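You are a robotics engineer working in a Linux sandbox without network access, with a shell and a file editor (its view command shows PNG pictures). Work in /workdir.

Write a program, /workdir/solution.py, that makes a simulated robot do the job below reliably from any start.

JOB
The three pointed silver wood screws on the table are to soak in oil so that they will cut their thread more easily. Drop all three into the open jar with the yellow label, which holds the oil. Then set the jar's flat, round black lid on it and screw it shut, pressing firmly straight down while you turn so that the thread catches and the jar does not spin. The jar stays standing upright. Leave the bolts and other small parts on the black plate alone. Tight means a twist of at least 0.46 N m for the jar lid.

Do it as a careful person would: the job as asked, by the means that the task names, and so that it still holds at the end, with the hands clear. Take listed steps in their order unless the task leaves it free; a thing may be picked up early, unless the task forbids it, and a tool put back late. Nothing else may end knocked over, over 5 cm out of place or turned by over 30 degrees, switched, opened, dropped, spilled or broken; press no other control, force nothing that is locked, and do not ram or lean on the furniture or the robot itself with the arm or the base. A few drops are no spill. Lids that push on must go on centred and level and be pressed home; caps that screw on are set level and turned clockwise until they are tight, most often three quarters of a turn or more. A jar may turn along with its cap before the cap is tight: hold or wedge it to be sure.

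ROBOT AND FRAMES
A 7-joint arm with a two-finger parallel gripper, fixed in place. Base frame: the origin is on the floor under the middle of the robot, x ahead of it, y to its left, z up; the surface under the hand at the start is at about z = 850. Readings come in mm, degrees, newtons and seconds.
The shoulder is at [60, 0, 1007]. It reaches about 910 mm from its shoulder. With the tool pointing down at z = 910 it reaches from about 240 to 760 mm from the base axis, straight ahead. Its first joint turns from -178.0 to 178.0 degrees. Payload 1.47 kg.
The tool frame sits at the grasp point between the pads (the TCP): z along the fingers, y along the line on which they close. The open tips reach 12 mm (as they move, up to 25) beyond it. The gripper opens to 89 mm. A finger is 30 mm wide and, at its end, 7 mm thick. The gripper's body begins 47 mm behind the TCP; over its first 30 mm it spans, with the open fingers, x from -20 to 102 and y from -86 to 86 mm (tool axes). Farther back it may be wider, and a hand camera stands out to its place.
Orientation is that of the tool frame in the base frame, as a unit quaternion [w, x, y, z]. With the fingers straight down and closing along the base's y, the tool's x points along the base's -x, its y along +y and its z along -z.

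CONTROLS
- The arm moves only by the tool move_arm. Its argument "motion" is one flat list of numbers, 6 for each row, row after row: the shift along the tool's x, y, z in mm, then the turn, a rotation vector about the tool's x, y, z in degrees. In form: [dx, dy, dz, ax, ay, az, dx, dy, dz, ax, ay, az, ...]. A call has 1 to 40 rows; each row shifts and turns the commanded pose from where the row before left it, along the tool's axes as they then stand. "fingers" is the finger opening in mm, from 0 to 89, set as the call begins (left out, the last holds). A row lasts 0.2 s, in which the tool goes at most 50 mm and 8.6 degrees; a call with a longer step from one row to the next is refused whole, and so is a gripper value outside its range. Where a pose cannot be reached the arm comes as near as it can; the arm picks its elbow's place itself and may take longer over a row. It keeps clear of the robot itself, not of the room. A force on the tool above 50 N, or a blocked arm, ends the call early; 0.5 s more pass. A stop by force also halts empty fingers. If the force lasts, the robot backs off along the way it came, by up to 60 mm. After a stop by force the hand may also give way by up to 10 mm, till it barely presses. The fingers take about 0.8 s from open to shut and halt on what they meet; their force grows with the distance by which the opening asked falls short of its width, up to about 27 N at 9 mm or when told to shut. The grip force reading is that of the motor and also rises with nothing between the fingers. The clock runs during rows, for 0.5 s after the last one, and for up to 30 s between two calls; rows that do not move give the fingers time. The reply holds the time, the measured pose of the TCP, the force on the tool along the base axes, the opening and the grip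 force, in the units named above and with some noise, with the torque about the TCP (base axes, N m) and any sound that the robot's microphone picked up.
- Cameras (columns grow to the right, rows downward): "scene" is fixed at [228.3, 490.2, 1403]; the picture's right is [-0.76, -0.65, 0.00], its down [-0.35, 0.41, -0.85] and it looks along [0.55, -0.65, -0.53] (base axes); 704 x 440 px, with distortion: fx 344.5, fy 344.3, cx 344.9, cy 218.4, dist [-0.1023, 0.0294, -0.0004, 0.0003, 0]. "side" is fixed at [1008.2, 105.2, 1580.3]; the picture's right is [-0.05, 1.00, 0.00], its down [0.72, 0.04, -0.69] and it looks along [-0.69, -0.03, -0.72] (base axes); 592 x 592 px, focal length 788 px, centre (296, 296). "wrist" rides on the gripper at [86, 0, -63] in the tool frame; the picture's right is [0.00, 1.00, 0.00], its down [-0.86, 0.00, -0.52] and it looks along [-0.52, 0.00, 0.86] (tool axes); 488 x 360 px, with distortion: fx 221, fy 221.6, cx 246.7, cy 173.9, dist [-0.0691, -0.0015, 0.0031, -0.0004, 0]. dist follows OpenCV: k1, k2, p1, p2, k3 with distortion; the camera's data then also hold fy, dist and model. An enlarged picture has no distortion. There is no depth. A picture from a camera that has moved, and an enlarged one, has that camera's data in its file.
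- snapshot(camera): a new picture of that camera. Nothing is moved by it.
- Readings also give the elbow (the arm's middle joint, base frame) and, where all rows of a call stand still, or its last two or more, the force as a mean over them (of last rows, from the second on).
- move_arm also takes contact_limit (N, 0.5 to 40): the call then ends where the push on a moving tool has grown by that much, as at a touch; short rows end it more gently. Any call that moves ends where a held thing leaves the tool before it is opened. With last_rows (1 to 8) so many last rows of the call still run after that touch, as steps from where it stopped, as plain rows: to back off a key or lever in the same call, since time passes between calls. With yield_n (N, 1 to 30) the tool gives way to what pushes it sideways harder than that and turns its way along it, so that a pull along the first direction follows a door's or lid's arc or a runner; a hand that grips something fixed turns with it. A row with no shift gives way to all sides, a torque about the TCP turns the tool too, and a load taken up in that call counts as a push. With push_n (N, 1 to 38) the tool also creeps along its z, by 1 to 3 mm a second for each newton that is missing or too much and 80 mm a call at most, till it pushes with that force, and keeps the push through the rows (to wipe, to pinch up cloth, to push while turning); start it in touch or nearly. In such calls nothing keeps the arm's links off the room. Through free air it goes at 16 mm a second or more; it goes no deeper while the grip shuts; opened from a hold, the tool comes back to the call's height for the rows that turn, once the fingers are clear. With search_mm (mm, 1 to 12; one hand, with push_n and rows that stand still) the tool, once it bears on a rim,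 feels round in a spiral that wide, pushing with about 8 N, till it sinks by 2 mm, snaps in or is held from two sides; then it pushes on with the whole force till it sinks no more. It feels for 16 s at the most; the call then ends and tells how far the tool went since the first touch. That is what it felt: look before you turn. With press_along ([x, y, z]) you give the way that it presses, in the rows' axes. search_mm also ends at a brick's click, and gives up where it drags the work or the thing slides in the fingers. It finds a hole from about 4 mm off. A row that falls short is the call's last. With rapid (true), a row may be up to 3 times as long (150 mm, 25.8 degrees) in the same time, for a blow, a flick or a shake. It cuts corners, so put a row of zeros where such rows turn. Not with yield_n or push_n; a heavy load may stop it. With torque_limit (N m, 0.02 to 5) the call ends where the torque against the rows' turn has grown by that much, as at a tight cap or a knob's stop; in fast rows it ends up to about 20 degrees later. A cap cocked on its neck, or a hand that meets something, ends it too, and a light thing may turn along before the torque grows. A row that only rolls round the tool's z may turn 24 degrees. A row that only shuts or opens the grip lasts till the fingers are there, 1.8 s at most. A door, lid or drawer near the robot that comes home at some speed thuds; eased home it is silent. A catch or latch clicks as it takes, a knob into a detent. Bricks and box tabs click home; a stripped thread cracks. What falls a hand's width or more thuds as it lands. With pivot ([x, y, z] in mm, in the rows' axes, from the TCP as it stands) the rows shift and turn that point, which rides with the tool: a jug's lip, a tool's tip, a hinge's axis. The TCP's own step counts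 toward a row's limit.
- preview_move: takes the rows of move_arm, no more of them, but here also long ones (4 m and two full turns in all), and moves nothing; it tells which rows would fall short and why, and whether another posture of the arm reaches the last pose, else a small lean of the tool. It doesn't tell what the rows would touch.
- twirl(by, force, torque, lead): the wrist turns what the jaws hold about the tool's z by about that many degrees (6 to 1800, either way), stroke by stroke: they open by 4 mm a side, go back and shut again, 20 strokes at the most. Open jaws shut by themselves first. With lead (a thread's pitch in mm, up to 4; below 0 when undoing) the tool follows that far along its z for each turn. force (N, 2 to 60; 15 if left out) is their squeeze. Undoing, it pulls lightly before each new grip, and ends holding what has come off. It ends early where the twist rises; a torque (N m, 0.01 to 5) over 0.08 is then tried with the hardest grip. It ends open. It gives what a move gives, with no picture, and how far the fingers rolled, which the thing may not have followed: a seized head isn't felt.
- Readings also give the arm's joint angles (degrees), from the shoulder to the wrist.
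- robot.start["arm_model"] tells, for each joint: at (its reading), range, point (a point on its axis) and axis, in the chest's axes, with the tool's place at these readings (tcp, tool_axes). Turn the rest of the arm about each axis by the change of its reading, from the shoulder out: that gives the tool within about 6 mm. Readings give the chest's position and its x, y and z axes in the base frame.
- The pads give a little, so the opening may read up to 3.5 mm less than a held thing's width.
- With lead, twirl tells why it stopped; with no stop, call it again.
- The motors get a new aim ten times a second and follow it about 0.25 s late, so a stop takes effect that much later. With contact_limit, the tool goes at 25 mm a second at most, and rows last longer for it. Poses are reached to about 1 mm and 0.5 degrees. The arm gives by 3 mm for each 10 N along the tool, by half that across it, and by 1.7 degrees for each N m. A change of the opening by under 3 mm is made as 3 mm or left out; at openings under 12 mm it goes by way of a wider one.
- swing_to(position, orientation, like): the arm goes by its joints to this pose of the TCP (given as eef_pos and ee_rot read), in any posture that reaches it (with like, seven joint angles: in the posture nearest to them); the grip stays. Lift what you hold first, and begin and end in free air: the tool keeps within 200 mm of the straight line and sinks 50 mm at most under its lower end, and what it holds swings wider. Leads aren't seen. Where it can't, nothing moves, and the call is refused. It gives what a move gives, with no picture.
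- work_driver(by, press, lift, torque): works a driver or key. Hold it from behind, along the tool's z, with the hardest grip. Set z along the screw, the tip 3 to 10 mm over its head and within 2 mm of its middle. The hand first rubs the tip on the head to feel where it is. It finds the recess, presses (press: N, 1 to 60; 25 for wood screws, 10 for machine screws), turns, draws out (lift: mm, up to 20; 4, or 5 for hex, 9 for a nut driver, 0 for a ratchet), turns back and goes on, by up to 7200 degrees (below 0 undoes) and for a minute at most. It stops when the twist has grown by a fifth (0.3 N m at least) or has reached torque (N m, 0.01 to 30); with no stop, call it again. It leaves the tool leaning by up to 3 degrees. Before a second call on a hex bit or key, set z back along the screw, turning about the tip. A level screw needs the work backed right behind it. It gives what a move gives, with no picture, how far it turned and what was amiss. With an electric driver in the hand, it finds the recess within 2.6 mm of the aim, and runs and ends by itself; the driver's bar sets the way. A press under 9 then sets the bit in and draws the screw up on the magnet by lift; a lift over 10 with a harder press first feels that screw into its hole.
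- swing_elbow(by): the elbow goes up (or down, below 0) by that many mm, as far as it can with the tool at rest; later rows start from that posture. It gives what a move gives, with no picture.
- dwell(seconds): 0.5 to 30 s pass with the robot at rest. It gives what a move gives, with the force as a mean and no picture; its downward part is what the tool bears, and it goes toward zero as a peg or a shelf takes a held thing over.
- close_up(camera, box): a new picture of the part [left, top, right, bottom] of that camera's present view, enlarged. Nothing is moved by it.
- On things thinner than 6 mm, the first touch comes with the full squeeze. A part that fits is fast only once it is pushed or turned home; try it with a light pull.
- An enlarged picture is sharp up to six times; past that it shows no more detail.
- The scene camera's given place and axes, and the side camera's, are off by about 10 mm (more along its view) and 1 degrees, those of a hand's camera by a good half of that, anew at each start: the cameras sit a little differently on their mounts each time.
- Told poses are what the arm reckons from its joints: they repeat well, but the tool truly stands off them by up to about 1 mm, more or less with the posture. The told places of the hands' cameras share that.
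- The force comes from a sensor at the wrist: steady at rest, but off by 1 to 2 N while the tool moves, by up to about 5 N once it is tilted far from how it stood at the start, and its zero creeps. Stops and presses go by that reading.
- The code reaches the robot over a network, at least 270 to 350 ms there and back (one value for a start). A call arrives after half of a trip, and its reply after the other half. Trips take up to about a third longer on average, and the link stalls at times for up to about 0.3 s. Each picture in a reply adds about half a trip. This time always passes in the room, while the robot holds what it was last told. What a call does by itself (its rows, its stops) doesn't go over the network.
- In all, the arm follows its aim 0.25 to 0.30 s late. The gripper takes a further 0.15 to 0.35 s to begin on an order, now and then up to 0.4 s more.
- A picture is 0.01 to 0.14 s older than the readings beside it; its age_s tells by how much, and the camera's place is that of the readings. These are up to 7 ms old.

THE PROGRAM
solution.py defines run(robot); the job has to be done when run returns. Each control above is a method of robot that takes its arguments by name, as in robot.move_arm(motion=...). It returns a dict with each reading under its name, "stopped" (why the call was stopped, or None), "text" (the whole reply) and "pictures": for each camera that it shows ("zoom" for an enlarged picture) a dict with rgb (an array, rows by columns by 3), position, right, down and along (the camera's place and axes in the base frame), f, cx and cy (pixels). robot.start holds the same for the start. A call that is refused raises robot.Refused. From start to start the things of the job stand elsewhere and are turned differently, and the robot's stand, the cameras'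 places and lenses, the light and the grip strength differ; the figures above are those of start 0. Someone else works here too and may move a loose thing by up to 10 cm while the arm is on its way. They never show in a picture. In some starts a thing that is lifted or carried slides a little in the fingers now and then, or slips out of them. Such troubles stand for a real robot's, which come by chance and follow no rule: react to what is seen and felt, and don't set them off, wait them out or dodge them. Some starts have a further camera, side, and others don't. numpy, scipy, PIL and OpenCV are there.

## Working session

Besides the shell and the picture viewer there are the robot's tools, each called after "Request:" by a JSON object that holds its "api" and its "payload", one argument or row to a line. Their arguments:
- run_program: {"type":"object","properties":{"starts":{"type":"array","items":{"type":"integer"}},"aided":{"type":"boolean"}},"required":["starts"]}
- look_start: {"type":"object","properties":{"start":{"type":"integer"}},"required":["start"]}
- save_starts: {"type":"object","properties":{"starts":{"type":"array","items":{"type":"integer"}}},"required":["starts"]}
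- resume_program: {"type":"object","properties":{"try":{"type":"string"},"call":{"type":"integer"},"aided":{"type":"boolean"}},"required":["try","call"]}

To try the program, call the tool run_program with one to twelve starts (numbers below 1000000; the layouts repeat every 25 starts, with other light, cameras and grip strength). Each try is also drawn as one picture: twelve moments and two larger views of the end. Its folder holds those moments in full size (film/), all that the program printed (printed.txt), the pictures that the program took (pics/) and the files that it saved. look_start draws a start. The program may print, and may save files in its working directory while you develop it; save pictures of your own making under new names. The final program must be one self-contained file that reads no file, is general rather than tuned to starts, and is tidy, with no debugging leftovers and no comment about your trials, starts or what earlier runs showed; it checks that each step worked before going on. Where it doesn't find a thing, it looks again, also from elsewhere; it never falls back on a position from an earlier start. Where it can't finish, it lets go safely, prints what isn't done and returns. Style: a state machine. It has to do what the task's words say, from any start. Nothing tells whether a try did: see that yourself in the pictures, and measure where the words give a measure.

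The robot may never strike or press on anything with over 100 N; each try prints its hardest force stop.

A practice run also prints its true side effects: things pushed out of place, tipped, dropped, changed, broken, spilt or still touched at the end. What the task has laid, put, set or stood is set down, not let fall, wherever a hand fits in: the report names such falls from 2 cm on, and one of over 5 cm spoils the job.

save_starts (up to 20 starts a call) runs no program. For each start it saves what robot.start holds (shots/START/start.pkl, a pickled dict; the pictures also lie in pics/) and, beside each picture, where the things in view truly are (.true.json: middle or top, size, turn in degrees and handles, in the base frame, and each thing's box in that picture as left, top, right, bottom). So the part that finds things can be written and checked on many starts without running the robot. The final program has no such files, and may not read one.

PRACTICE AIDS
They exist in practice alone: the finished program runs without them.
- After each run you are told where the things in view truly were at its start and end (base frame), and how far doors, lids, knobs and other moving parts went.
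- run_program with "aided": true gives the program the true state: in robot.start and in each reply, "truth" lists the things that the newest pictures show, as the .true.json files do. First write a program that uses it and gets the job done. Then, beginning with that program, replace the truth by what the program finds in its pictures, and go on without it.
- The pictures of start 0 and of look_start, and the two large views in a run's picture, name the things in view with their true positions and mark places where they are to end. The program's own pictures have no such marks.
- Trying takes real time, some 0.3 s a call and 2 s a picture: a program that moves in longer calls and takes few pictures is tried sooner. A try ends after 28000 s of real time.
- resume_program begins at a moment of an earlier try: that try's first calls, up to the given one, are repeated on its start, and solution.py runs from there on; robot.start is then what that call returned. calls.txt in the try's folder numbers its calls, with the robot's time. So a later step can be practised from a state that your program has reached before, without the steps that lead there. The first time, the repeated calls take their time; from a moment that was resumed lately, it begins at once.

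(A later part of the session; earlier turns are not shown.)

View /workdir/dev/t.png

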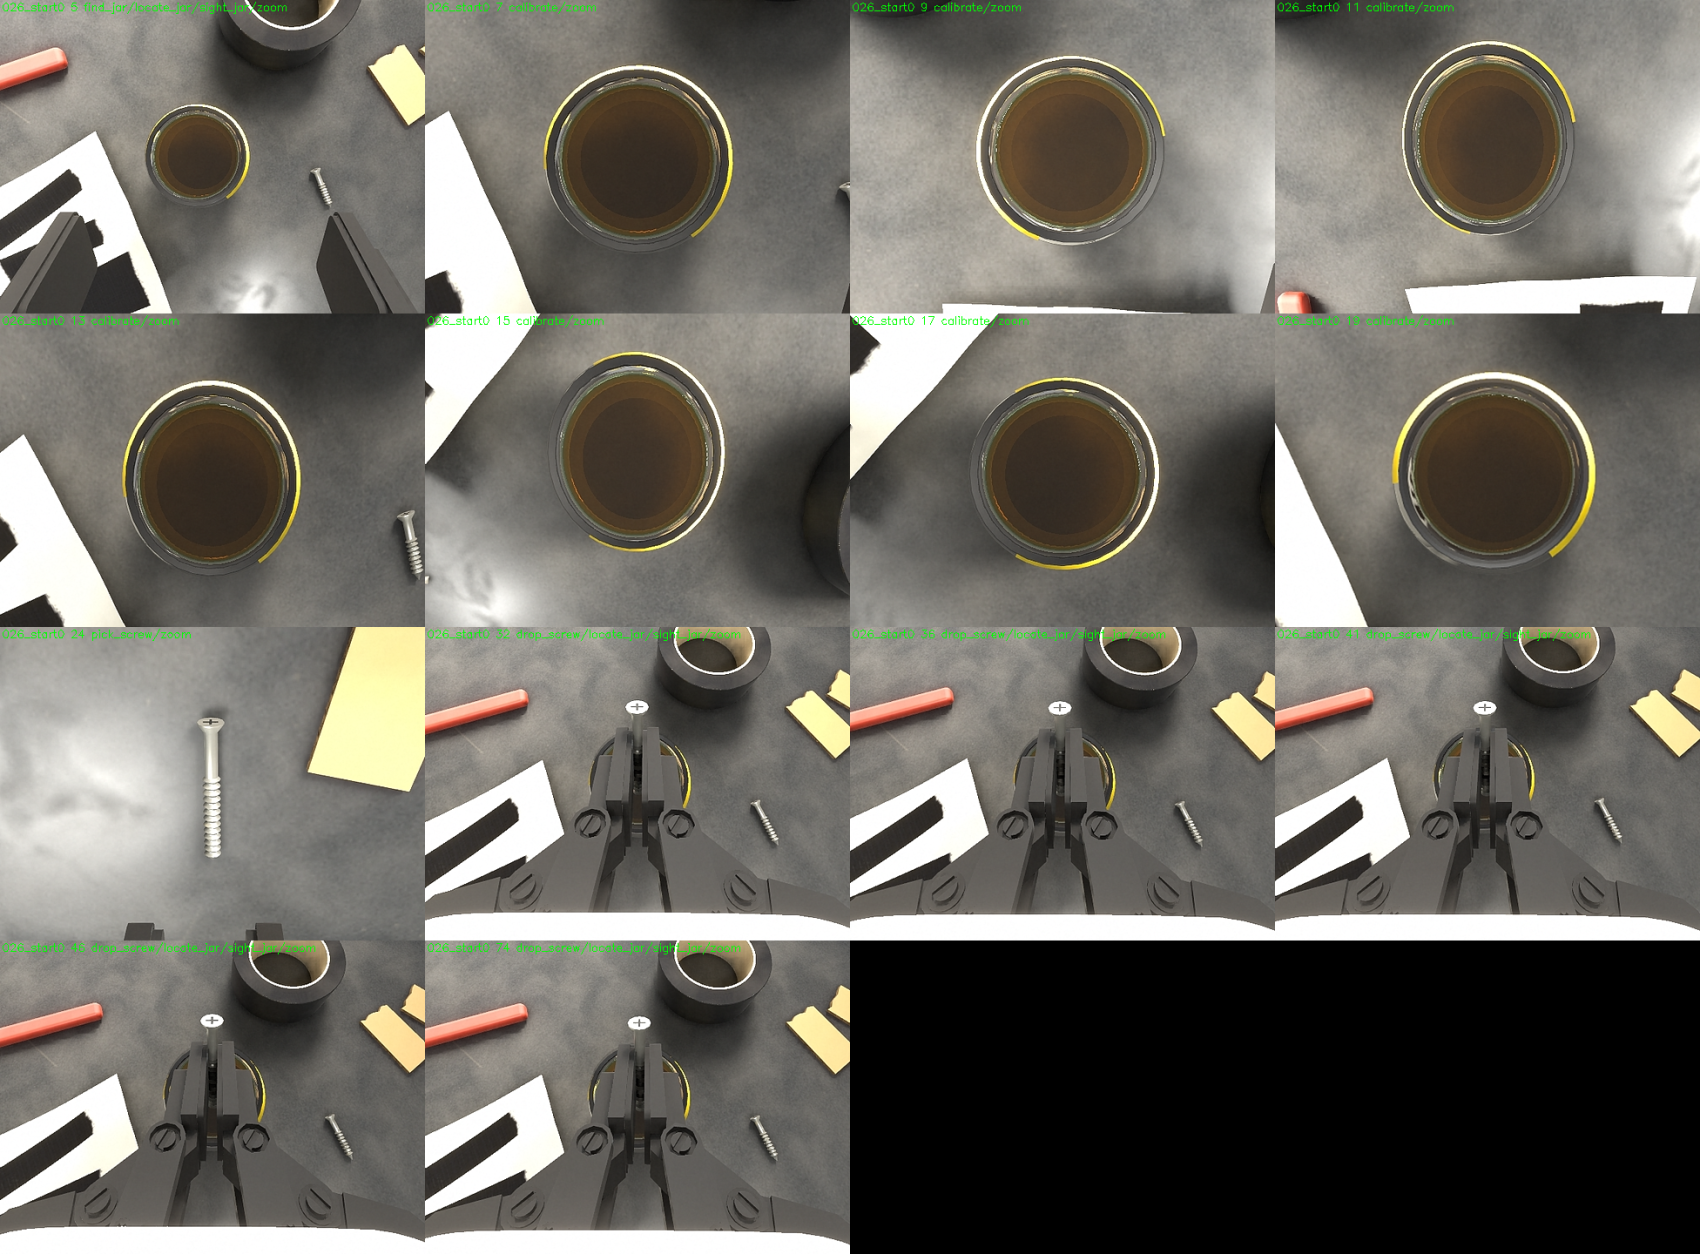

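```bash
cd /workdir; ls; cat main.py
```

```text
data
dev
main.py
pics
runs
shots
solution.py
start0
"""Drop three wood screws into the jar of oil, then screw the jar's lid on tight.

Everything is found with the wrist camera, which is first calibrated on the jar's mouth.
Units are mm, degrees, N and N m; places are in the base frame unless said otherwise.
"""
import collections
import enum
import itertools

import cv2
import numpy as np
from scipy import ndimage, optimize
from scipy.spatial.transform import Rotation

# The job and its things.
SCREW_COUNT = 3
TIGHT_TWIST = 0.46
TABLE = 850.0
SCREW_Z = TABLE + 3             # axis of a screw that lies on the table
JAR_RADIUS = 38.0
JAR_RIM = TABLE + 90
JAR_NECK = TABLE + 78           # level of the amber disc that shows in the open mouth
LID_HEIGHT = 15.0
LID_WIDTH = 68.5
LID_FACE_RADIUS = 32.5          # the flat top, inside the ribs
LID_SEATED = JAR_RIM + 6.5      # top of the lid when it sits on the neck, not yet turned
LID_HOME = JAR_RIM + 3.5        # top of the lid when it is screwed down

# The robot.
SHOULDER = np.array([60.0, 0.0, 1007.0])
WRIST_BEHIND, WRIST_ASIDE = 247.0, 76.0     # the wrist's centre, from the TCP
ARM_SPAN = 636.0                # farthest that the wrist's centre is taken from the shoulder
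WORK_RANGE = (190.0, 850.0)     # distance from the shoulder's axis within which things count
OPEN = 89.0
TIP = 25.0                      # fingertips beyond the TCP, when nearly shut
CLEAR_Z = 1010.0                # TCP height at which the hand passes over everything
STILL = [0.0] * 6


class Setback(Exception):
    """A step didn't work; the state machine recovers and tries again."""


# ---------------------------------------------------------------- geometry

def turned(vector):
    return Rotation.from_rotvec(np.asarray(vector, float), degrees=True).as_matrix()


def turn_of(matrix):
    return Rotation.from_matrix(matrix).as_rotvec(degrees=True)


def heading(angle):
    return np.array([np.cos(np.radians(angle)), np.sin(np.radians(angle))])


def bearing(vector):
    return float(np.degrees(np.arctan2(vector[1], vector[0])))


def polar(place):
    """Distance from the shoulder's axis, and azimuth about it."""
    offset = np.asarray(place, float)[:2] - SHOULDER[:2]
    return float(np.hypot(*offset)), bearing(offset)


def from_polar(radius, azimuth):
    return SHOULDER[:2] + radius * heading(azimuth)


def distance(a, b):
    return float(np.linalg.norm(np.subtract(a, b)))


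class Pose:
    """The TCP's place, the tool's yaw, and the lean of the fingers from straight down.

    The yaw isn't wrapped: less the place's azimuth it lies between 0 and 360, the two ends
    of the last joint's travel. At 180 the camera stands outward of the hand.
    """

    def __init__(self, place, yaw, lean=(0.0, 0.0)):
        self.place = np.asarray(place, float)
        self.yaw = yaw
        self.lean = np.asarray(lean, float)
        self.axes = (turned([lean[1], -lean[0], 0]) @ turned([0, 0, yaw])
                     @ np.diag([-1.0, 1.0, -1.0]))

    @classmethod
    def bringing(cls, tool_point, place, yaw, lean=(0.0, 0.0)):
        """The pose that brings a point of the tool to a place."""
        return cls(place - cls(place, yaw, lean).axes @ tool_point, yaw, lean)

    def shifted(self, shift):
        return Pose(self.place + shift, self.yaw, self.lean)

    def backed(self, by):
        return self.shifted(-by * self.axes[:, 2])

    def at_least(self, z):
        return self.shifted([0, 0, max(0.0, z - self.place[2])])

    def overreach(self):
        forward = self.axes[:, 2]
        offset = self.place - WRIST_BEHIND * forward - SHOULDER
        along = offset @ forward
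        return np.hypot(along, distance(offset, along * forward) - WRIST_ASIDE) - ARM_SPAN

    def within_reach(self):
        """This pose, drawn in toward the robot as far as the arm needs."""
        pose = self
        for _ in range(4):
            pose = pose.shifted([*(-max(0.0, pose.overreach()) * heading(polar(pose.place)[1])), 0])
        return pose

    def clearance(self, jar, opening):
        """Gap between the hand, taken as a few boxes, and the jar."""
        boxes = [(-15, 15, opening / 2 + 9, -10, TIP),                  # fingers
                 (-15, 15, opening / 2 + 25, -30, -10),                 # lower links
                 (-15, 15, min(opening / 2 + 50, 88), -70, -30),        # upper links
                 (-32, 32, 55, -150, -38),                              # body
                 (-58, -28, 22, -120, -68),                             # box on the body
                 (68, 110, 20, -90, -45)]                               # camera
        points = np.concatenate([np.mgrid[x0:x1:4j, -y:y:9j, z0:z1:4j].reshape(3, -1).T
                                 for x0, x1, y, z0, z1 in boxes]) @ self.axes.T + self.place
        aside = np.linalg.norm(points[:, :2] - jar, axis=1) - JAR_RADIUS
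        return float(np.maximum(aside, points[:, 2] - JAR_RIM).min())


def plan_grasp(place, yaws, opening, hover, jar, failed_yaws):
    """The most nearly upright pose that brings the fingertips to a place, in reach and clear
    of the jar, there and on the way in along the tool's axis."""
    azimuth = polar(place)[1]
    leans = [(0.0, 0.0)] + [tilt * heading(azimuth + way) for tilt in range(3, 37, 3)
                            for way in range(0, 360, 30)]
    choices = []
    for yaw, lean in itertools.product(yaws, leans):
        pitch, roll = np.dot(lean, -heading(yaw)), np.dot(lean, heading(yaw + 90))
        cost = abs(roll) + 0.4 * abs(pitch) + abs(yaw - azimuth - 180) / 120
        cost += 4 * sum(abs(yaw - failed) < 25 for failed in failed_yaws)
        choices.append((cost, yaw, lean, pitch))
    for _, yaw, lean, pitch in sorted(choices, key=lambda choice: choice[0]):
        # Pitched fingers reach down with one corner, so the grip moves toward that corner.
        corner = -np.sign(pitch) * max(0.0, 15 - 80 / max(abs(pitch), 1e-6))
        pose = Pose.bringing([corner, 0, TIP - 2], place, yaw, lean)
        way_in = [pose.backed(by) for by in (0, hover / 3, 2 * hover / 3, hover)]
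        if all(p.overreach() <= 0 and p.clearance(jar, opening) > 6 for p in way_in):
            return pose
    raise Setback("no grasp is both in reach and clear of the jar")


# ---------------------------------------------------------------- pictures

class View:
    """An enlarged wrist picture, with the camera's mounting error (shift, turn) taken out."""

    def __init__(self, picture, error):
        self.picture = picture
        axes = np.column_stack([picture["right"], picture["down"], picture["along"]])
        self.place = np.asarray(picture["position"], float) + axes @ error[:3]
        self.axes = axes @ turned(error[3:])
        self.middle = np.array([picture["cx"], picture["cy"]])

    def pixel(self, points):
        rays = (np.asarray(points, float) - self.place) @ self.axes
        return self.middle + self.picture["f"] * rays[..., :2] / np.maximum(rays[..., 2:], 1e-3)

    def point(self, pixel, z):
        ray = self.axes @ [*((pixel - self.middle) / self.picture["f"]), 1]
        return self.place[:2] + ray[:2] * (z - self.place[2]) / ray[2]


class Plan:
    """A view redrawn to scale on a level plane: a patch of a size, in cells of so many mm."""

    def __init__(self, view, centre, size, z, cell, angle=0.0):
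        self.cell = cell
        self.axes = np.column_stack([heading(angle), heading(angle + 90)])
        half = np.round(np.broadcast_to(size, 2) / 2 / cell).astype(int)
        self.origin = np.asarray(centre[:2], float) - self.axes @ half * cell
        columns, rows = np.meshgrid(*(np.arange(2 * n + 1) for n in half))
        points = np.dstack([self.xy(columns, rows), np.full(rows.shape, z)])
        pixels = view.pixel(points).astype(np.float32)
        whole = view.picture["rgb"].astype(np.float32)
        rgb = cv2.remap(whole, pixels, None, cv2.INTER_CUBIC,
                        borderMode=cv2.BORDER_REPLICATE).clip(0, 255)
        self.seen = ((pixels > 1) & (pixels < np.array(whole.shape[1::-1]) - 2)).all(axis=2)
        # Both channels are relative to the picture's median, which is the grey bench.
        self.light = self._light(rgb) - np.median(self._light(whole))
        self.warmth = self._warmth(rgb) - np.median(self._warmth(whole))

    @staticmethod
    def _light(rgb):
        return np.log(rgb.mean(axis=2) + 12)

    @staticmethod
    def _warmth(rgb):
        return np.log((rgb[..., 0] + 5) / (rgb[..., 2] + 5))

    def xy(self, column, row):
        return self.origin + np.stack([column, row], axis=-1) @ self.axes.T * self.cell

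    def blur(self, image, mm):
        return cv2.GaussianBlur(image.astype(np.float32), (0, 0), mm / self.cell)


def correlate(image, kernel):
    return cv2.filter2D(image.astype(np.float32), -1, kernel.astype(np.float32),
                        borderType=cv2.BORDER_CONSTANT)


def best_circle(plan, image, radii, allowed, brighter_inside):
    """Score (0 to 1) and centre of the circle along which the image's edges lie best."""
    down, right = np.gradient(plan.blur(image, 1.2 * plan.cell))
    slope = right + 1j * down
    grain = np.median(np.abs(slope[plan.seen])) + 1e-6 if plan.seen.any() else 1.0
    # Squaring the edge directions makes a rising and a falling edge count alike.
    power, floor = (1, 3 * grain) if brighter_inside else (2, 1.2 * grain)
    edges = plan.seen * (-slope / np.hypot(np.abs(slope), floor)) ** power
    scores = []
    for radius in radii:
        n = int(radius / plan.cell) + 4
        offset = np.arange(-n, n + 1)[None, :] + 1j * np.arange(-n, n + 1)[:, None]
        ring = np.exp(-0.5 * ((np.abs(offset) - radius / plan.cell) / 0.9) ** 2)
        kernel = ring / ring.sum() * np.exp(1j * power * np.angle(offset))
        scores.append(allowed * (correlate(edges.real, kernel.real)
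                                 + correlate(edges.imag, kernel.imag)))
    score = max(scores, key=np.max)
    if score.max() <= 0:
        return 0.0, plan.origin
    patches, _ = ndimage.label(score > 0.8 * score.max())
    row, column = ndimage.center_of_mass(score - 0.8 * score.max(), patches,
                                         patches.flat[score.argmax()])
    return float(score.max()), plan.xy(column, row)


def find_mouth(view, near, size, cell):
    """Middle of the open jar's mouth, a dark amber disc with the yellow label beside it."""
    plan = Plan(view, near, size, JAR_NECK, cell)
    amber = plan.seen & (plan.blur(plan.warmth, 1.5) > 0.22) & (plan.light < 0.45)
    label = plan.seen & (plan.warmth > 0.45) & (plan.light > 0.2)
    allowed = (plan.blur(amber, 12) > 0.5) & (plan.blur(label, 25) > 0.0005)
    score, centre = best_circle(plan, plan.warmth.clip(-0.1, 0.6),
                                np.arange(25.5, 30.1, cell), allowed, True)
    return centre if score > 0.72 else None


def find_lid(view, near, size, cell, z):
    """Middle of the lid's top at a height: a plain, dark grey disc."""
    plan = Plan(view, near, size, z, cell)
    rough = np.abs(plan.blur(plan.light, 1.2) - plan.blur(plan.light, 4))
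    plain = (plan.seen & (np.abs(plan.blur(plan.warmth, 1.5)) < 0.2) & (plan.light < 0.5)
             & (rough < 0.06))
    radii = LID_FACE_RADIUS + np.arange(-1, 1.6, cell)
    score, centre = best_circle(plan, plan.light, radii, plan.blur(plain, 11) > 0.9, False)
    return centre if score > 0.58 else None


Bar = collections.namedtuple("Bar", "middle angle length sign contrast")


def standing_out(middle, left, right, sign):
    return np.minimum(sign * (middle - left), sign * (middle - right))


def trace_bar(view, middle, angle, sign, cell):
    """Follow a grey bar of a screw's size, lighter (sign 1) or darker than the ground."""
    gap = round(5.5 / cell)
    for _ in range(3):
        strip = Plan(view, middle, (150, 22), SCREW_Z, cell, angle)
        light = ndimage.gaussian_filter(strip.light, (1.0 / cell, 1.2 / cell))
        ridge = standing_out(light[gap:-gap], light[:-2 * gap], light[2 * gap:], sign).clip(0)
        ridge *= strip.seen[gap:-gap]
        across, along = ((np.arange(n) - n // 2) * cell for n in ridge.shape)
        profile = ridge[np.abs(across) <= 2].max(axis=0)
        contrast = np.median(profile[np.abs(along) < 10])
        runs, _ = ndimage.label(ndimage.binary_closing(profile > 0.3 * contrast,
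                                                       np.ones(int(3 / cell) | 1)))
        seed = runs[len(along) // 2]
        run = runs == seed
        if contrast < 0.1 or not seed or run.sum() * cell < 15:
            return None
        weight = ridge[:, run] ** 2 + 1e-12
        slope, offset = np.polyfit(along[run], across @ weight / weight.sum(axis=0), 1,
                                   w=np.minimum(profile[run], contrast))
        centre = along[run].mean()
        middle = middle + strip.axes @ [centre, offset + slope * centre]
        angle += np.degrees(np.arctan(slope))
    length = run.sum() * cell
    grey = abs(np.median(strip.warmth[len(strip.warmth) // 2, run])) < 0.22
    return Bar(middle, angle, length, sign, contrast) if grey and 27 < length < 66 else None


def find_bars(view, near, size, cell):
    """Everything that may be a screw, the plainest first."""
    plan = Plan(view, near, size, SCREW_Z, 1.0)
    x, y = np.meshgrid(np.arange(-18, 19), np.arange(-18, 19))
    angles = np.arange(0, 180, 10)
    scores = []
    for c, s in map(heading, angles):
        bands = [np.exp(-((x * c + y * s) / 13) ** 4 - 0.5 * ((y * c - x * s - aside) / 1.2) ** 2)
                 for aside in (0, -6, 6)]
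        middle, left, right = (correlate(plan.light, band / band.sum()) for band in bands)
        # Silver looks darker than the ground only where that is bright.
        scores.append([standing_out(middle, left, right, 1),
                       standing_out(middle, left, right, -1) * (np.minimum(left, right) > 0.5)])
    scores = np.array(scores)
    best = scores.max(axis=(0, 1)) * plan.seen
    rows, columns = np.nonzero((best == ndimage.maximum_filter(best, 15)) & (best > 0.1))
    bars = []
    for k in np.argsort(-best[rows, columns])[:80]:
        way, darker = divmod(scores[:, :, rows[k], columns[k]].argmax(), 2)
        bar = trace_bar(view, plan.xy(columns[k], rows[k]), angles[way], 1 - 2 * darker, cell)
        if bar and all(distance(bar.middle, other.middle) > 6 for other in bars):
            bars.append(bar)
    return sorted(bars, key=lambda bar: -bar.contrast)


def thread_end(view, bar):
    """Toward which end (1 or -1) a bar bears a wood screw's coarse thread; 0 if it has none."""
    cell, count = 0.25, 1024
    strip = Plan(view, bar.middle, (bar.length - 4, 6), SCREW_Z, cell, bar.angle)
    ripple = strip.light - ndimage.gaussian_filter1d(strip.light, 2.0 / cell, axis=1)
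    pitch = count * cell / np.maximum(np.arange(count // 2 + 1), 1)
    coarse = (pitch > 2.2) & (pitch < 3.1)

    def power(part):
< truncated lines 339-466 >
...start["pictures"]["wrist"]
        self.error = np.zeros(6)
        told, tool = View(self.lens, self.error), arm.pose
        self.mount = tool.axes.T @ (told.place - tool.place)
        self.mount_axes = tool.axes.T @ told.axes

    def over(self, xy, z, side=180.0, pitch=31.0):
        """The pose with the camera at a place; at a pitch of 31 it looks straight down."""
        yaw = polar(xy)[1] + side
        return Pose.bringing(self.mount, [*xy, z], yaw, -pitch * heading(yaw))

    def zoom(self, target, width):
        """An enlarged view about a point, that many mm wide."""
        tool, lens = self.arm.pose, self.lens
        ray = self.mount_axes.T @ (tool.axes.T @ (target - tool.place) - self.mount)
        ray = turned(self.error[3:]).T @ (ray - self.error[:3])
        slope = ray[:2] / ray[2]
        bend = 1 + lens.get("dist", [0.0])[0] * min(slope @ slope, 2.0)
        size = np.array(lens["rgb"].shape[1::-1], float)
        half = size / 2 * np.clip(lens["f"] * width / ray[2] / size[0], 1 / 6, 1)
        middle = np.clip([lens["cx"], lens["cy"]] + lens["f"] * bend * slope, half, size - half)
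        box = [int(round(v)) for v in (*(middle - half), *(middle + half))]
        return View(self.robot.close_up(camera="wrist", box=box)["pictures"]["zoom"], self.error)

    def calibrate(self, sightings, z):
        """Fit the mounting error to (picture, pixel) sightings of one point at a height.

        Returns the point, and the largest misfit of a sighting.
        """
        def points(error):
            return np.array([View(picture, error).point(pixel, z) for picture, pixel in sightings])

        def misfit(error):
            found = points(error)
            return [*((found - found.mean(axis=0)).ravel() / 0.4),
                    *(error / [6, 6, 6, 0.7, 0.7, 0.7])]

        self.error = optimize.least_squares(misfit, np.zeros(6)).x
        found = points(self.error)
        return found.mean(axis=0), np.linalg.norm(found - found.mean(axis=0), axis=1).max()


# ---------------------------------------------------------------- the job

class State(enum.Enum):
    """Each state names the method of Job that does its work and returns the next state."""
    FIND_JAR = "find_jar"
    CALIBRATE = "calibrate"
    FIND_SCREW = "find_screw"
    PICK_SCREW = "pick_screw"
    DROP_SCREW = "drop_screw"
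    CHECK_JAR = "check_jar"
    FIND_LID = "find_lid"
    PICK_LID = "pick_lid"
    SEAT_LID = "seat_lid"
    RUN_DOWN = "run_down"
    TIGHTEN = "tighten"
    DONE = "done"
    GIVE_UP = "give_up"


class Job:
    def __init__(self, robot):
        self.robot = robot
        self.arm = Arm(robot)
        self.eye = Eye(robot, self.arm)
        self.jar = self.lid = self.screw = None     # where each was last seen
        self.lid_top = TABLE + LID_HEIGHT
        self.lid_in_hand = None
        self.failed_yaws = []
        self.screws_in = 0
        self.tight = False

    def run(self):
        state = State.FIND_JAR
        while state not in (State.DONE, State.GIVE_UP):
            print(state.name)
            try:
                state = getattr(self, state.value)()
            except Setback as setback:
                print(f"{state.name}: {setback}")
                state = State.GIVE_UP

    # Looking for things.

    def search(self, near=None, opening=OPEN):
        """Views of the table, each with its middle: about a place first, then of all that
        is in reach, and then of all of it again from elsewhere."""
        stations = []
        if near is not None:
            radius, azimuth = polar(near)
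            stations.append((np.clip(radius, 450, 680), azimuth, [radius]))
        stations += [(500, azimuth, [380, 660]) for azimuth in (0, 30, -30, 60, 90, -60)]
        stations += [(600, azimuth, [380, 660]) for azimuth in range(-75, 121, 30)]
        for radius, azimuth, middles in stations:
            self.arm.travel(self.eye.over(from_polar(radius, azimuth), TABLE + 420),
                            fingers=opening)
            for middle in (from_polar(r, azimuth) for r in middles):
                yield self.eye.zoom([*middle, TABLE], 480), middle

    def sight_jar(self, pose_for, near):
        """The jar's mouth as seen from about straight above; None if it isn't near there."""
        for _ in range(4):
            self.arm.travel(pose_for(near))
            found = find_mouth(self.eye.zoom([*near, JAR_NECK], 260), near, 300, 0.75)
            if found is None or distance(found, near) < 12:
                return found
            near = found
        return None

    def locate_jar(self, pose_for, opening):
        found = None if self.jar is None else self.sight_jar(pose_for, self.jar)
        if found is None:
            for view, middle in self.search(self.jar, opening):
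                guess = find_mouth(view, middle, 660, 1.25)
                if guess is not None and polar(guess)[0] < WORK_RANGE[1]:
                    found = self.sight_jar(pose_for, guess)
                    if found is not None:
                        break
            else:
                raise Setback("the jar isn't to be seen")
        self.jar = found

    def above_jar(self, xy):
        return self.eye.over(xy, JAR_NECK + 190)

    # The jar.

    def find_jar(self):
        self.locate_jar(self.above_jar, OPEN)
        return State.CALIBRATE

    def calibrate(self):
        sightings = []
        for side, pitch, height in ((180, 31, 190), (115, 31, 190), (110, 6, 170), (180, 6, 200),
                                    (250, 6, 170), (245, 31, 190), (180, 31, 350)):
            self.arm.travel(self.eye.over(self.jar, JAR_NECK + height, side, pitch))
            view = self.eye.zoom([*self.jar, JAR_NECK], 150)
            found = find_mouth(view, self.jar, 120, 0.4)
            if found is None:
                raise Setback("the jar's mouth went out of sight")
            sightings.append((view.picture, view.pixel([*found, JAR_NECK])))
            self.jar, misfit = self.eye.calibrate(sightings, JAR_NECK)
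        print("misfit", misfit, self.eye.error.round(2))
        if misfit > 2.0:
            raise Setback("the views of the jar don't agree")
        return State.FIND_SCREW

    # The screws.

    def find_screw(self):
        for view, middle in self.search(self.screw.middle if self.screw else None):
            bars = [bar for bar in find_bars(view, middle, 640, 0.6)
                    if WORK_RANGE[0] < polar(bar.middle)[0] < WORK_RANGE[1]
                    and distance(bar.middle, self.jar) > JAR_RADIUS]
            for bar in bars[:6]:
                close = self.eye.zoom([*bar.middle, SCREW_Z], 150)
                bar = trace_bar(close, bar.middle, bar.angle, bar.sign, 0.3) or bar
                if thread_end(close, bar):
                    self.screw = bar
                    return State.PICK_SCREW
        raise Setback("no further screw is to be seen")

    def screw_grasp(self, bar, toward_point, opening, yaw_near=None):
        """The grasp for a screw: about its middle, with the head outside the pads."""
        azimuth = polar(bar.middle)[1]
        yaws = [azimuth + side for side in (bar.angle - azimuth) % 180 + np.array([0, 180])
                if 20 < side < 340]
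        if yaw_near is not None:
            yaws = [yaw_near + (bar.angle - yaw_near + 90) % 180 - 90]
        spot = bar.middle + toward_point * max(0.0, 21 - bar.length / 2) * heading(bar.angle)
        return plan_grasp([*spot, SCREW_Z], yaws, opening, 100, self.jar, self.failed_yaws)

    def pick_screw(self):
        arm, bar, opening = self.arm, self.screw, 17.0
        grasp = self.screw_grasp(bar, 0, opening)
        arm.travel(grasp.backed(100), fingers=opening)
        view = self.eye.zoom([*bar.middle, SCREW_Z], 150)
        bar = trace_bar(view, bar.middle, bar.angle, bar.sign, 0.3) or bar
        toward_point = thread_end(view, bar)
        if not toward_point:
            raise Setback("the screw isn't where it was seen")
        self.screw = bar
        grasp = self.screw_grasp(bar, toward_point, opening, grasp.yaw)
        self.failed_yaws.append(grasp.yaw)
        arm.go(grasp.backed(90))
        if arm.feel(grasp.backed(18)):
            raise Setback("something is in the way of the screw")
        arm.go(grasp.backed(14), step=4)
        if not arm.feel(grasp.backed(-6)):
            raise Setback("the fingers found no table beside the screw")
        # Leaning sideways, the lower finger rises as it shuts; the hand goes down with it.
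        sink = (opening - 5) / 2 * abs(arm.pose.axes[2, 1]) - 0.5
        arm.move([[0, 0, sink, 0, 0, 0]] + [STILL] * 7, fingers=0)
        if not 3 < arm.width < 10:
            raise Setback("the fingers didn't shut on a screw")
        arm.back_off(100)
        return State.DROP_SCREW

    def drop_screw(self):
        def slanted(xy, height=50.0):
            """The screw stands steeply over the mouth, with the camera looking in."""
            azimuth = polar(xy)[1]
            return Pose.bringing([0, 0, TIP - 3], [*xy, JAR_RIM + height], azimuth + 180,
                                 55 * heading(azimuth))

        arm = self.arm
        self.locate_jar(slanted, 0)
        arm.go(slanted(self.jar, 45))
        if arm.feel(slanted(self.jar, 8)):
            raise Setback("the screw met something over the jar")
        if arm.width < 3:
            raise Setback("the screw left the fingers")
        arm.move([STILL] * 6, fingers=16)
        arm.go(slanted(self.jar))
        self.screw, self.failed_yaws = None, []
        return State.CHECK_JAR

    def check_jar(self):
        self.arm.grip(OPEN)
        self.locate_jar(self.above_jar, OPEN)
        self.eye.zoom([*self.jar, TABLE + 5], 110)
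        self.screws_in += 1
        return State.FIND_LID if self.screws_in == SCREW_COUNT else State.FIND_SCREW

    # The lid.

    def sight_lid(self, near, z, yaw):
        """The lid's top as seen from over it with the hand upright, or None."""
        self.arm.travel(Pose([*near, z + 105], yaw), fingers=OPEN)
        return find_lid(self.eye.zoom([*near, z], 170), near, 130, 0.5, z)

    def find_lid(self):
        self.lid_top = TABLE + LID_HEIGHT
        for view, middle in self.search(self.lid):
            guess = find_lid(view, middle, 640, 1.0, self.lid_top)
            if guess is not None and WORK_RANGE[0] < polar(guess)[0] < WORK_RANGE[1]:
                found = find_lid(self.eye.zoom([*guess, self.lid_top], 170), guess, 110, 0.5,
                                 self.lid_top)
                if found is not None:
                    self.lid = found
                    return State.PICK_LID
        raise Setback("the lid isn't to be seen")

    def pick_lid(self):
        arm = self.arm
        yaws = polar(self.lid)[1] + np.arange(60, 301, 30)
        yaw = plan_grasp([*self.lid, TABLE], yaws, OPEN, 100, self.jar, self.failed_yaws).yaw
        found = self.sight_lid(self.lid, self.lid_top, yaw)
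        if found is None:
            raise Setback("the lid isn't where it was seen")
        self.lid = found
        self.failed_yaws.append(yaw)
        grasp = Pose([*self.lid, self.lid_top + 7.5], yaw)
        arm.go(grasp.backed(85))
        if arm.feel(grasp.backed(18)):
            raise Setback("something is in the way of the lid")
        arm.go(grasp.backed(16), step=4)
        if arm.feel(grasp):
            raise Setback("a finger came down on the lid")
        arm.move([STILL] * 7, fingers=0)
        if abs(arm.width - LID_WIDTH) > 3:
            raise Setback("the fingers didn't shut on the lid")
        self.lid_in_hand = arm.pose.axes.T @ ([*self.lid, self.lid_top] - arm.pose.place)
        arm.back_off(60)
        return State.SEAT_LID

    def seat_lid(self):
        def beside(xy):
            azimuth = polar(xy)[1]
            return Pose([*(xy - 65 * heading(azimuth)), CLEAR_Z + 15], azimuth + 180)

        arm = self.arm
        self.locate_jar(beside, 0)
        self.eye.zoom(arm.pose.place + arm.pose.axes @ self.lid_in_hand, 110)
        on_rim = Pose.bringing([self.lid_in_hand[0], 0, self.lid_in_hand[2]],
                               [*self.jar, JAR_RIM + LID_HEIGHT], polar(self.jar)[1] + 180)
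        arm.go(on_rim.backed(25), on_rim.backed(12))
        arm.feel(on_rim.backed(2))
        arm.move([STILL] * 5, push_n=14, search_mm=5)
        arm.move([[0, 0, -3.5, 0, 0, 0], STILL])
        arm.move([STILL] * 6, fingers=OPEN)
        arm.back_off(60)
        self.lid_top = LID_SEATED
        return State.RUN_DOWN

    def press_on_lid(self, force):
        """Set the shut fingertips on the lid's middle, with the wrist wound back, and press.

        Returns the height at which they met the lid.
        """
        arm = self.arm
        azimuth = polar(self.jar)[1]
        found = self.sight_lid(self.jar, self.lid_top, azimuth + 180)
        if found is None:
            raise Setback("the lid isn't on the jar")
        self.jar = found
        touch = Pose([*self.jar, self.lid_top + TIP - 0.6], azimuth + 325)
        arm.go(touch.backed(40), fingers=0)
        arm.go(touch.backed(14), step=13)
        if not arm.feel(touch.backed(-6)):
            raise Setback("the fingers found no lid on the jar")
        top = arm.pose.place[2] - TIP + 0.6
        print("top", top)
        if top > LID_SEATED + 3:
            raise Setback("the lid doesn't sit down on the jar's neck")
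        for stage in (10, 20, 28, 35):
            if stage <= force and arm.bear_down([0] * 5, stage):
                raise Setback(arm.reply["stopped"])
        return top

    def wrist_left(self):
        return self.arm.reply["joints allow a turn about the tool's z of"][0]

    def run_down(self):
        arm = self.arm
        self.press_on_lid(20)
        while arm.twist < 0.15 and self.wrist_left() > 50:
            if arm.bear_down([5, 10, 10, 10], 22):
                raise Setback(arm.reply["stopped"])
        met = arm.twist >= 0.15
        arm.back_off(40)
        if met:
            self.lid_top = LID_HOME
        return State.TIGHTEN if met else State.RUN_DOWN

    def tighten(self):
        arm, force = self.arm, 46.0
        self.press_on_lid(force)
        for _ in range(12):
            if arm.force[2] > force - 2:
                break
            if arm.bear_down([2, 2], force):
                raise Setback(arm.reply["stopped"])
        for _ in range(7):
            if arm.bear_down([2, 8, 8], force):
                raise Setback(arm.reply["stopped"])
        while not self.tight and self.wrist_left() > 30:
            stopped = arm.bear_down([2, 8, 8], force,
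                                    torque_limit=max(0.02, TIGHT_TWIST + 0.01 - arm.twist))
            self.tight = bool(stopped) and "torque grew" in stopped
            if stopped and not self.tight:
                raise Setback(stopped)
        arm.back_off(60)
        return State.DONE if self.tight else State.TIGHTEN


def run(robot):
    Job(robot).run()
```

```bash
cd /workdir; cat dev/log.py dev/mk.py dev/pics.py dev/show.py; ls dev; ls runs 2>/dev/null | tail -5
```

```text
# ======== DEV LOGGING ========
import pickle as _pk, traceback as _tb
class _Log:
    def __init__(s,r):
        s._r=r; s.start=r.start; s.Refused=r.Refused; s.n=0; s.D=[]; s.T={}; s.state=''; s.f=open('log.txt','w'); s.job=None
        s.note(r.start)
    def note(s,o):
        L=[t for t in o.get('truth',[]) if t['name'] in('wood screw','ink jar','jar lid')]
        return L
    def __getattr__(s,name):
        def call(**k):
            import sys
            fr=sys._getframe(1); st=[]
            while fr is not None and fr.f_code.co_name!='run': st.append(fr.f_code.co_name); fr=fr.f_back
            s.n+=1; o=getattr(s._r,name)(**k); w='/'.join(st[::-1])
            if name=='close_up':
                L=s.note(o); s.D.append(dict(n=s.n,where=w,pic=o['pictures']['zoom'],truth=L,error=s.job.eye.error.copy(),pose=(s.job.arm.pose.place,s.job.arm.pose.axes),w=s.job.arm.width))
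                print(s.n,w,k['box'],' ; '.join('%s %s y%d t%d'%(t['name'].split()[1],[int(v) for v in t['centre']],t['yaw'],t['tilt']) for t in L),file=s.f)
            elif 'eef_pos' in o:
                z=Rotation.from_quat(np.roll(o['ee_rot'],-1)).as_matrix()
                ex=' | '.join(l[:200] for l in o['text'].split('\n') if not l.startswith(('time','eef_pos','ee_rot','wrist_force','ft_torque','gripper_','chest','elbow','joint','mean force')))
                print(s.n,w,{a:(b if a!='motion' else len(b)//6) for a,b in k.items()},'t=%.0f'%o['time'],o['eef_pos'],'yaw%.0f'%bearing(-z[:,0]),'lean',np.degrees(z[:2,2]).round(1).tolist(),'F',o['wrist_force'],'T',o['ft_torque'],'w',o['gripper_width'],'J7 %.0f'%o['joint angles'][6],ex,file=s.f)
            s.f.flush()
            return o
        return call
def run(robot):
    r=_Log(robot); job=Job(r); r.job=job
    try:
        if 'SETUP' in globals(): SETUP(job)
        else: job.run()
    except Exception: print(_tb.format_exc())
    _pk.dump(r.D,open('data.pkl','wb'))
import sys
s=open('/workdir/main.py').read()
if 'dev' in sys.argv: s+=open('/workdir/dev/log.py').read()
for a in sys.argv[1:]:
    if a.endswith('.py'): s+='\n'+open(a).read()
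open('/workdir/solution.py','w').write(s)
import sys,pickle; sys.path.insert(0,'/workdir/dev')
from show import *
# usage: pics.py run[,run] filter cols [width] [first:last]
ims=[]
for r in sys.argv[1].split(','):
    for d in pickle.load(open(f'/workdir/runs/{r}/data.pkl','rb')):
        if any(f in d['where'] or f==str(d['n']) for f in sys.argv[2].split(',')): ims.append(label(d['pic']['rgb'].copy(),f"{r} {d['n']} {d['where']}"))
if len(sys.argv)>5: a,b=sys.argv[5].split(':'); ims=ims[int(a):int(b)]
print(len(ims)); sheet(ims,int(sys.argv[3]),w=int(sys.argv[4]) if len(sys.argv)>4 else None)
import sys,pickle,cv2,numpy as np
def sheet(ims,cols,out='/workdir/dev/t.png',w=None):
    h=max(i.shape[0] for i in ims); W=max(i.shape[1] for i in ims)
    S=np.zeros((h*((len(ims)+cols-1)//cols),W*cols,3),np.uint8)
    for k,i in enumerate(ims):
        if i.ndim==2: i=np.dstack([i]*3)
        S[k//cols*h:k//cols*h+i.shape[0],k%cols*W:k%cols*W+i.shape[1]]=np.clip(i,0,255)
    if w: S=cv2.resize(S,(w,int(S.shape[0]*w/S.shape[1])),interpolation=cv2.INTER_AREA)
    cv2.imwrite(out,S[...,::-1])
def label(im,t):
    im=np.ascontiguousarray(np.clip(im,0,255).astype(np.uint8))
    if im.ndim==2: im=np.dstack([im]*3).copy()
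    cv2.putText(im,str(t),(2,12),0,0.42,(0,255,0),1); return im
if __name__=='__main__':
    ims=[]
    for s in sys.argv[1].split(','):
        for d in pickle.load(open(f'/workdir/data/{s}.pkl','rb'))['shots']:
            if d['tag'][0] in sys.argv[2].split(','): ims.append(label(d['pic']['rgb'],(s,)+d['tag']))
    sheet(ims,int(sys.argv[3]),w=int(sys.argv[4]) if len(sys.argv)>4 else None)
collect.py
lib0.py
log.py
mk.py
motion0.py
pics.py
scene_a.png
scene_b.png
scene_c.png
sheet.py
show.py
t.png
t1.py
t2.py
t3.py
t4.py
vis.py
wrist_a.png
024_start0
025_start0
025_start12
025_start9
026_start0
```

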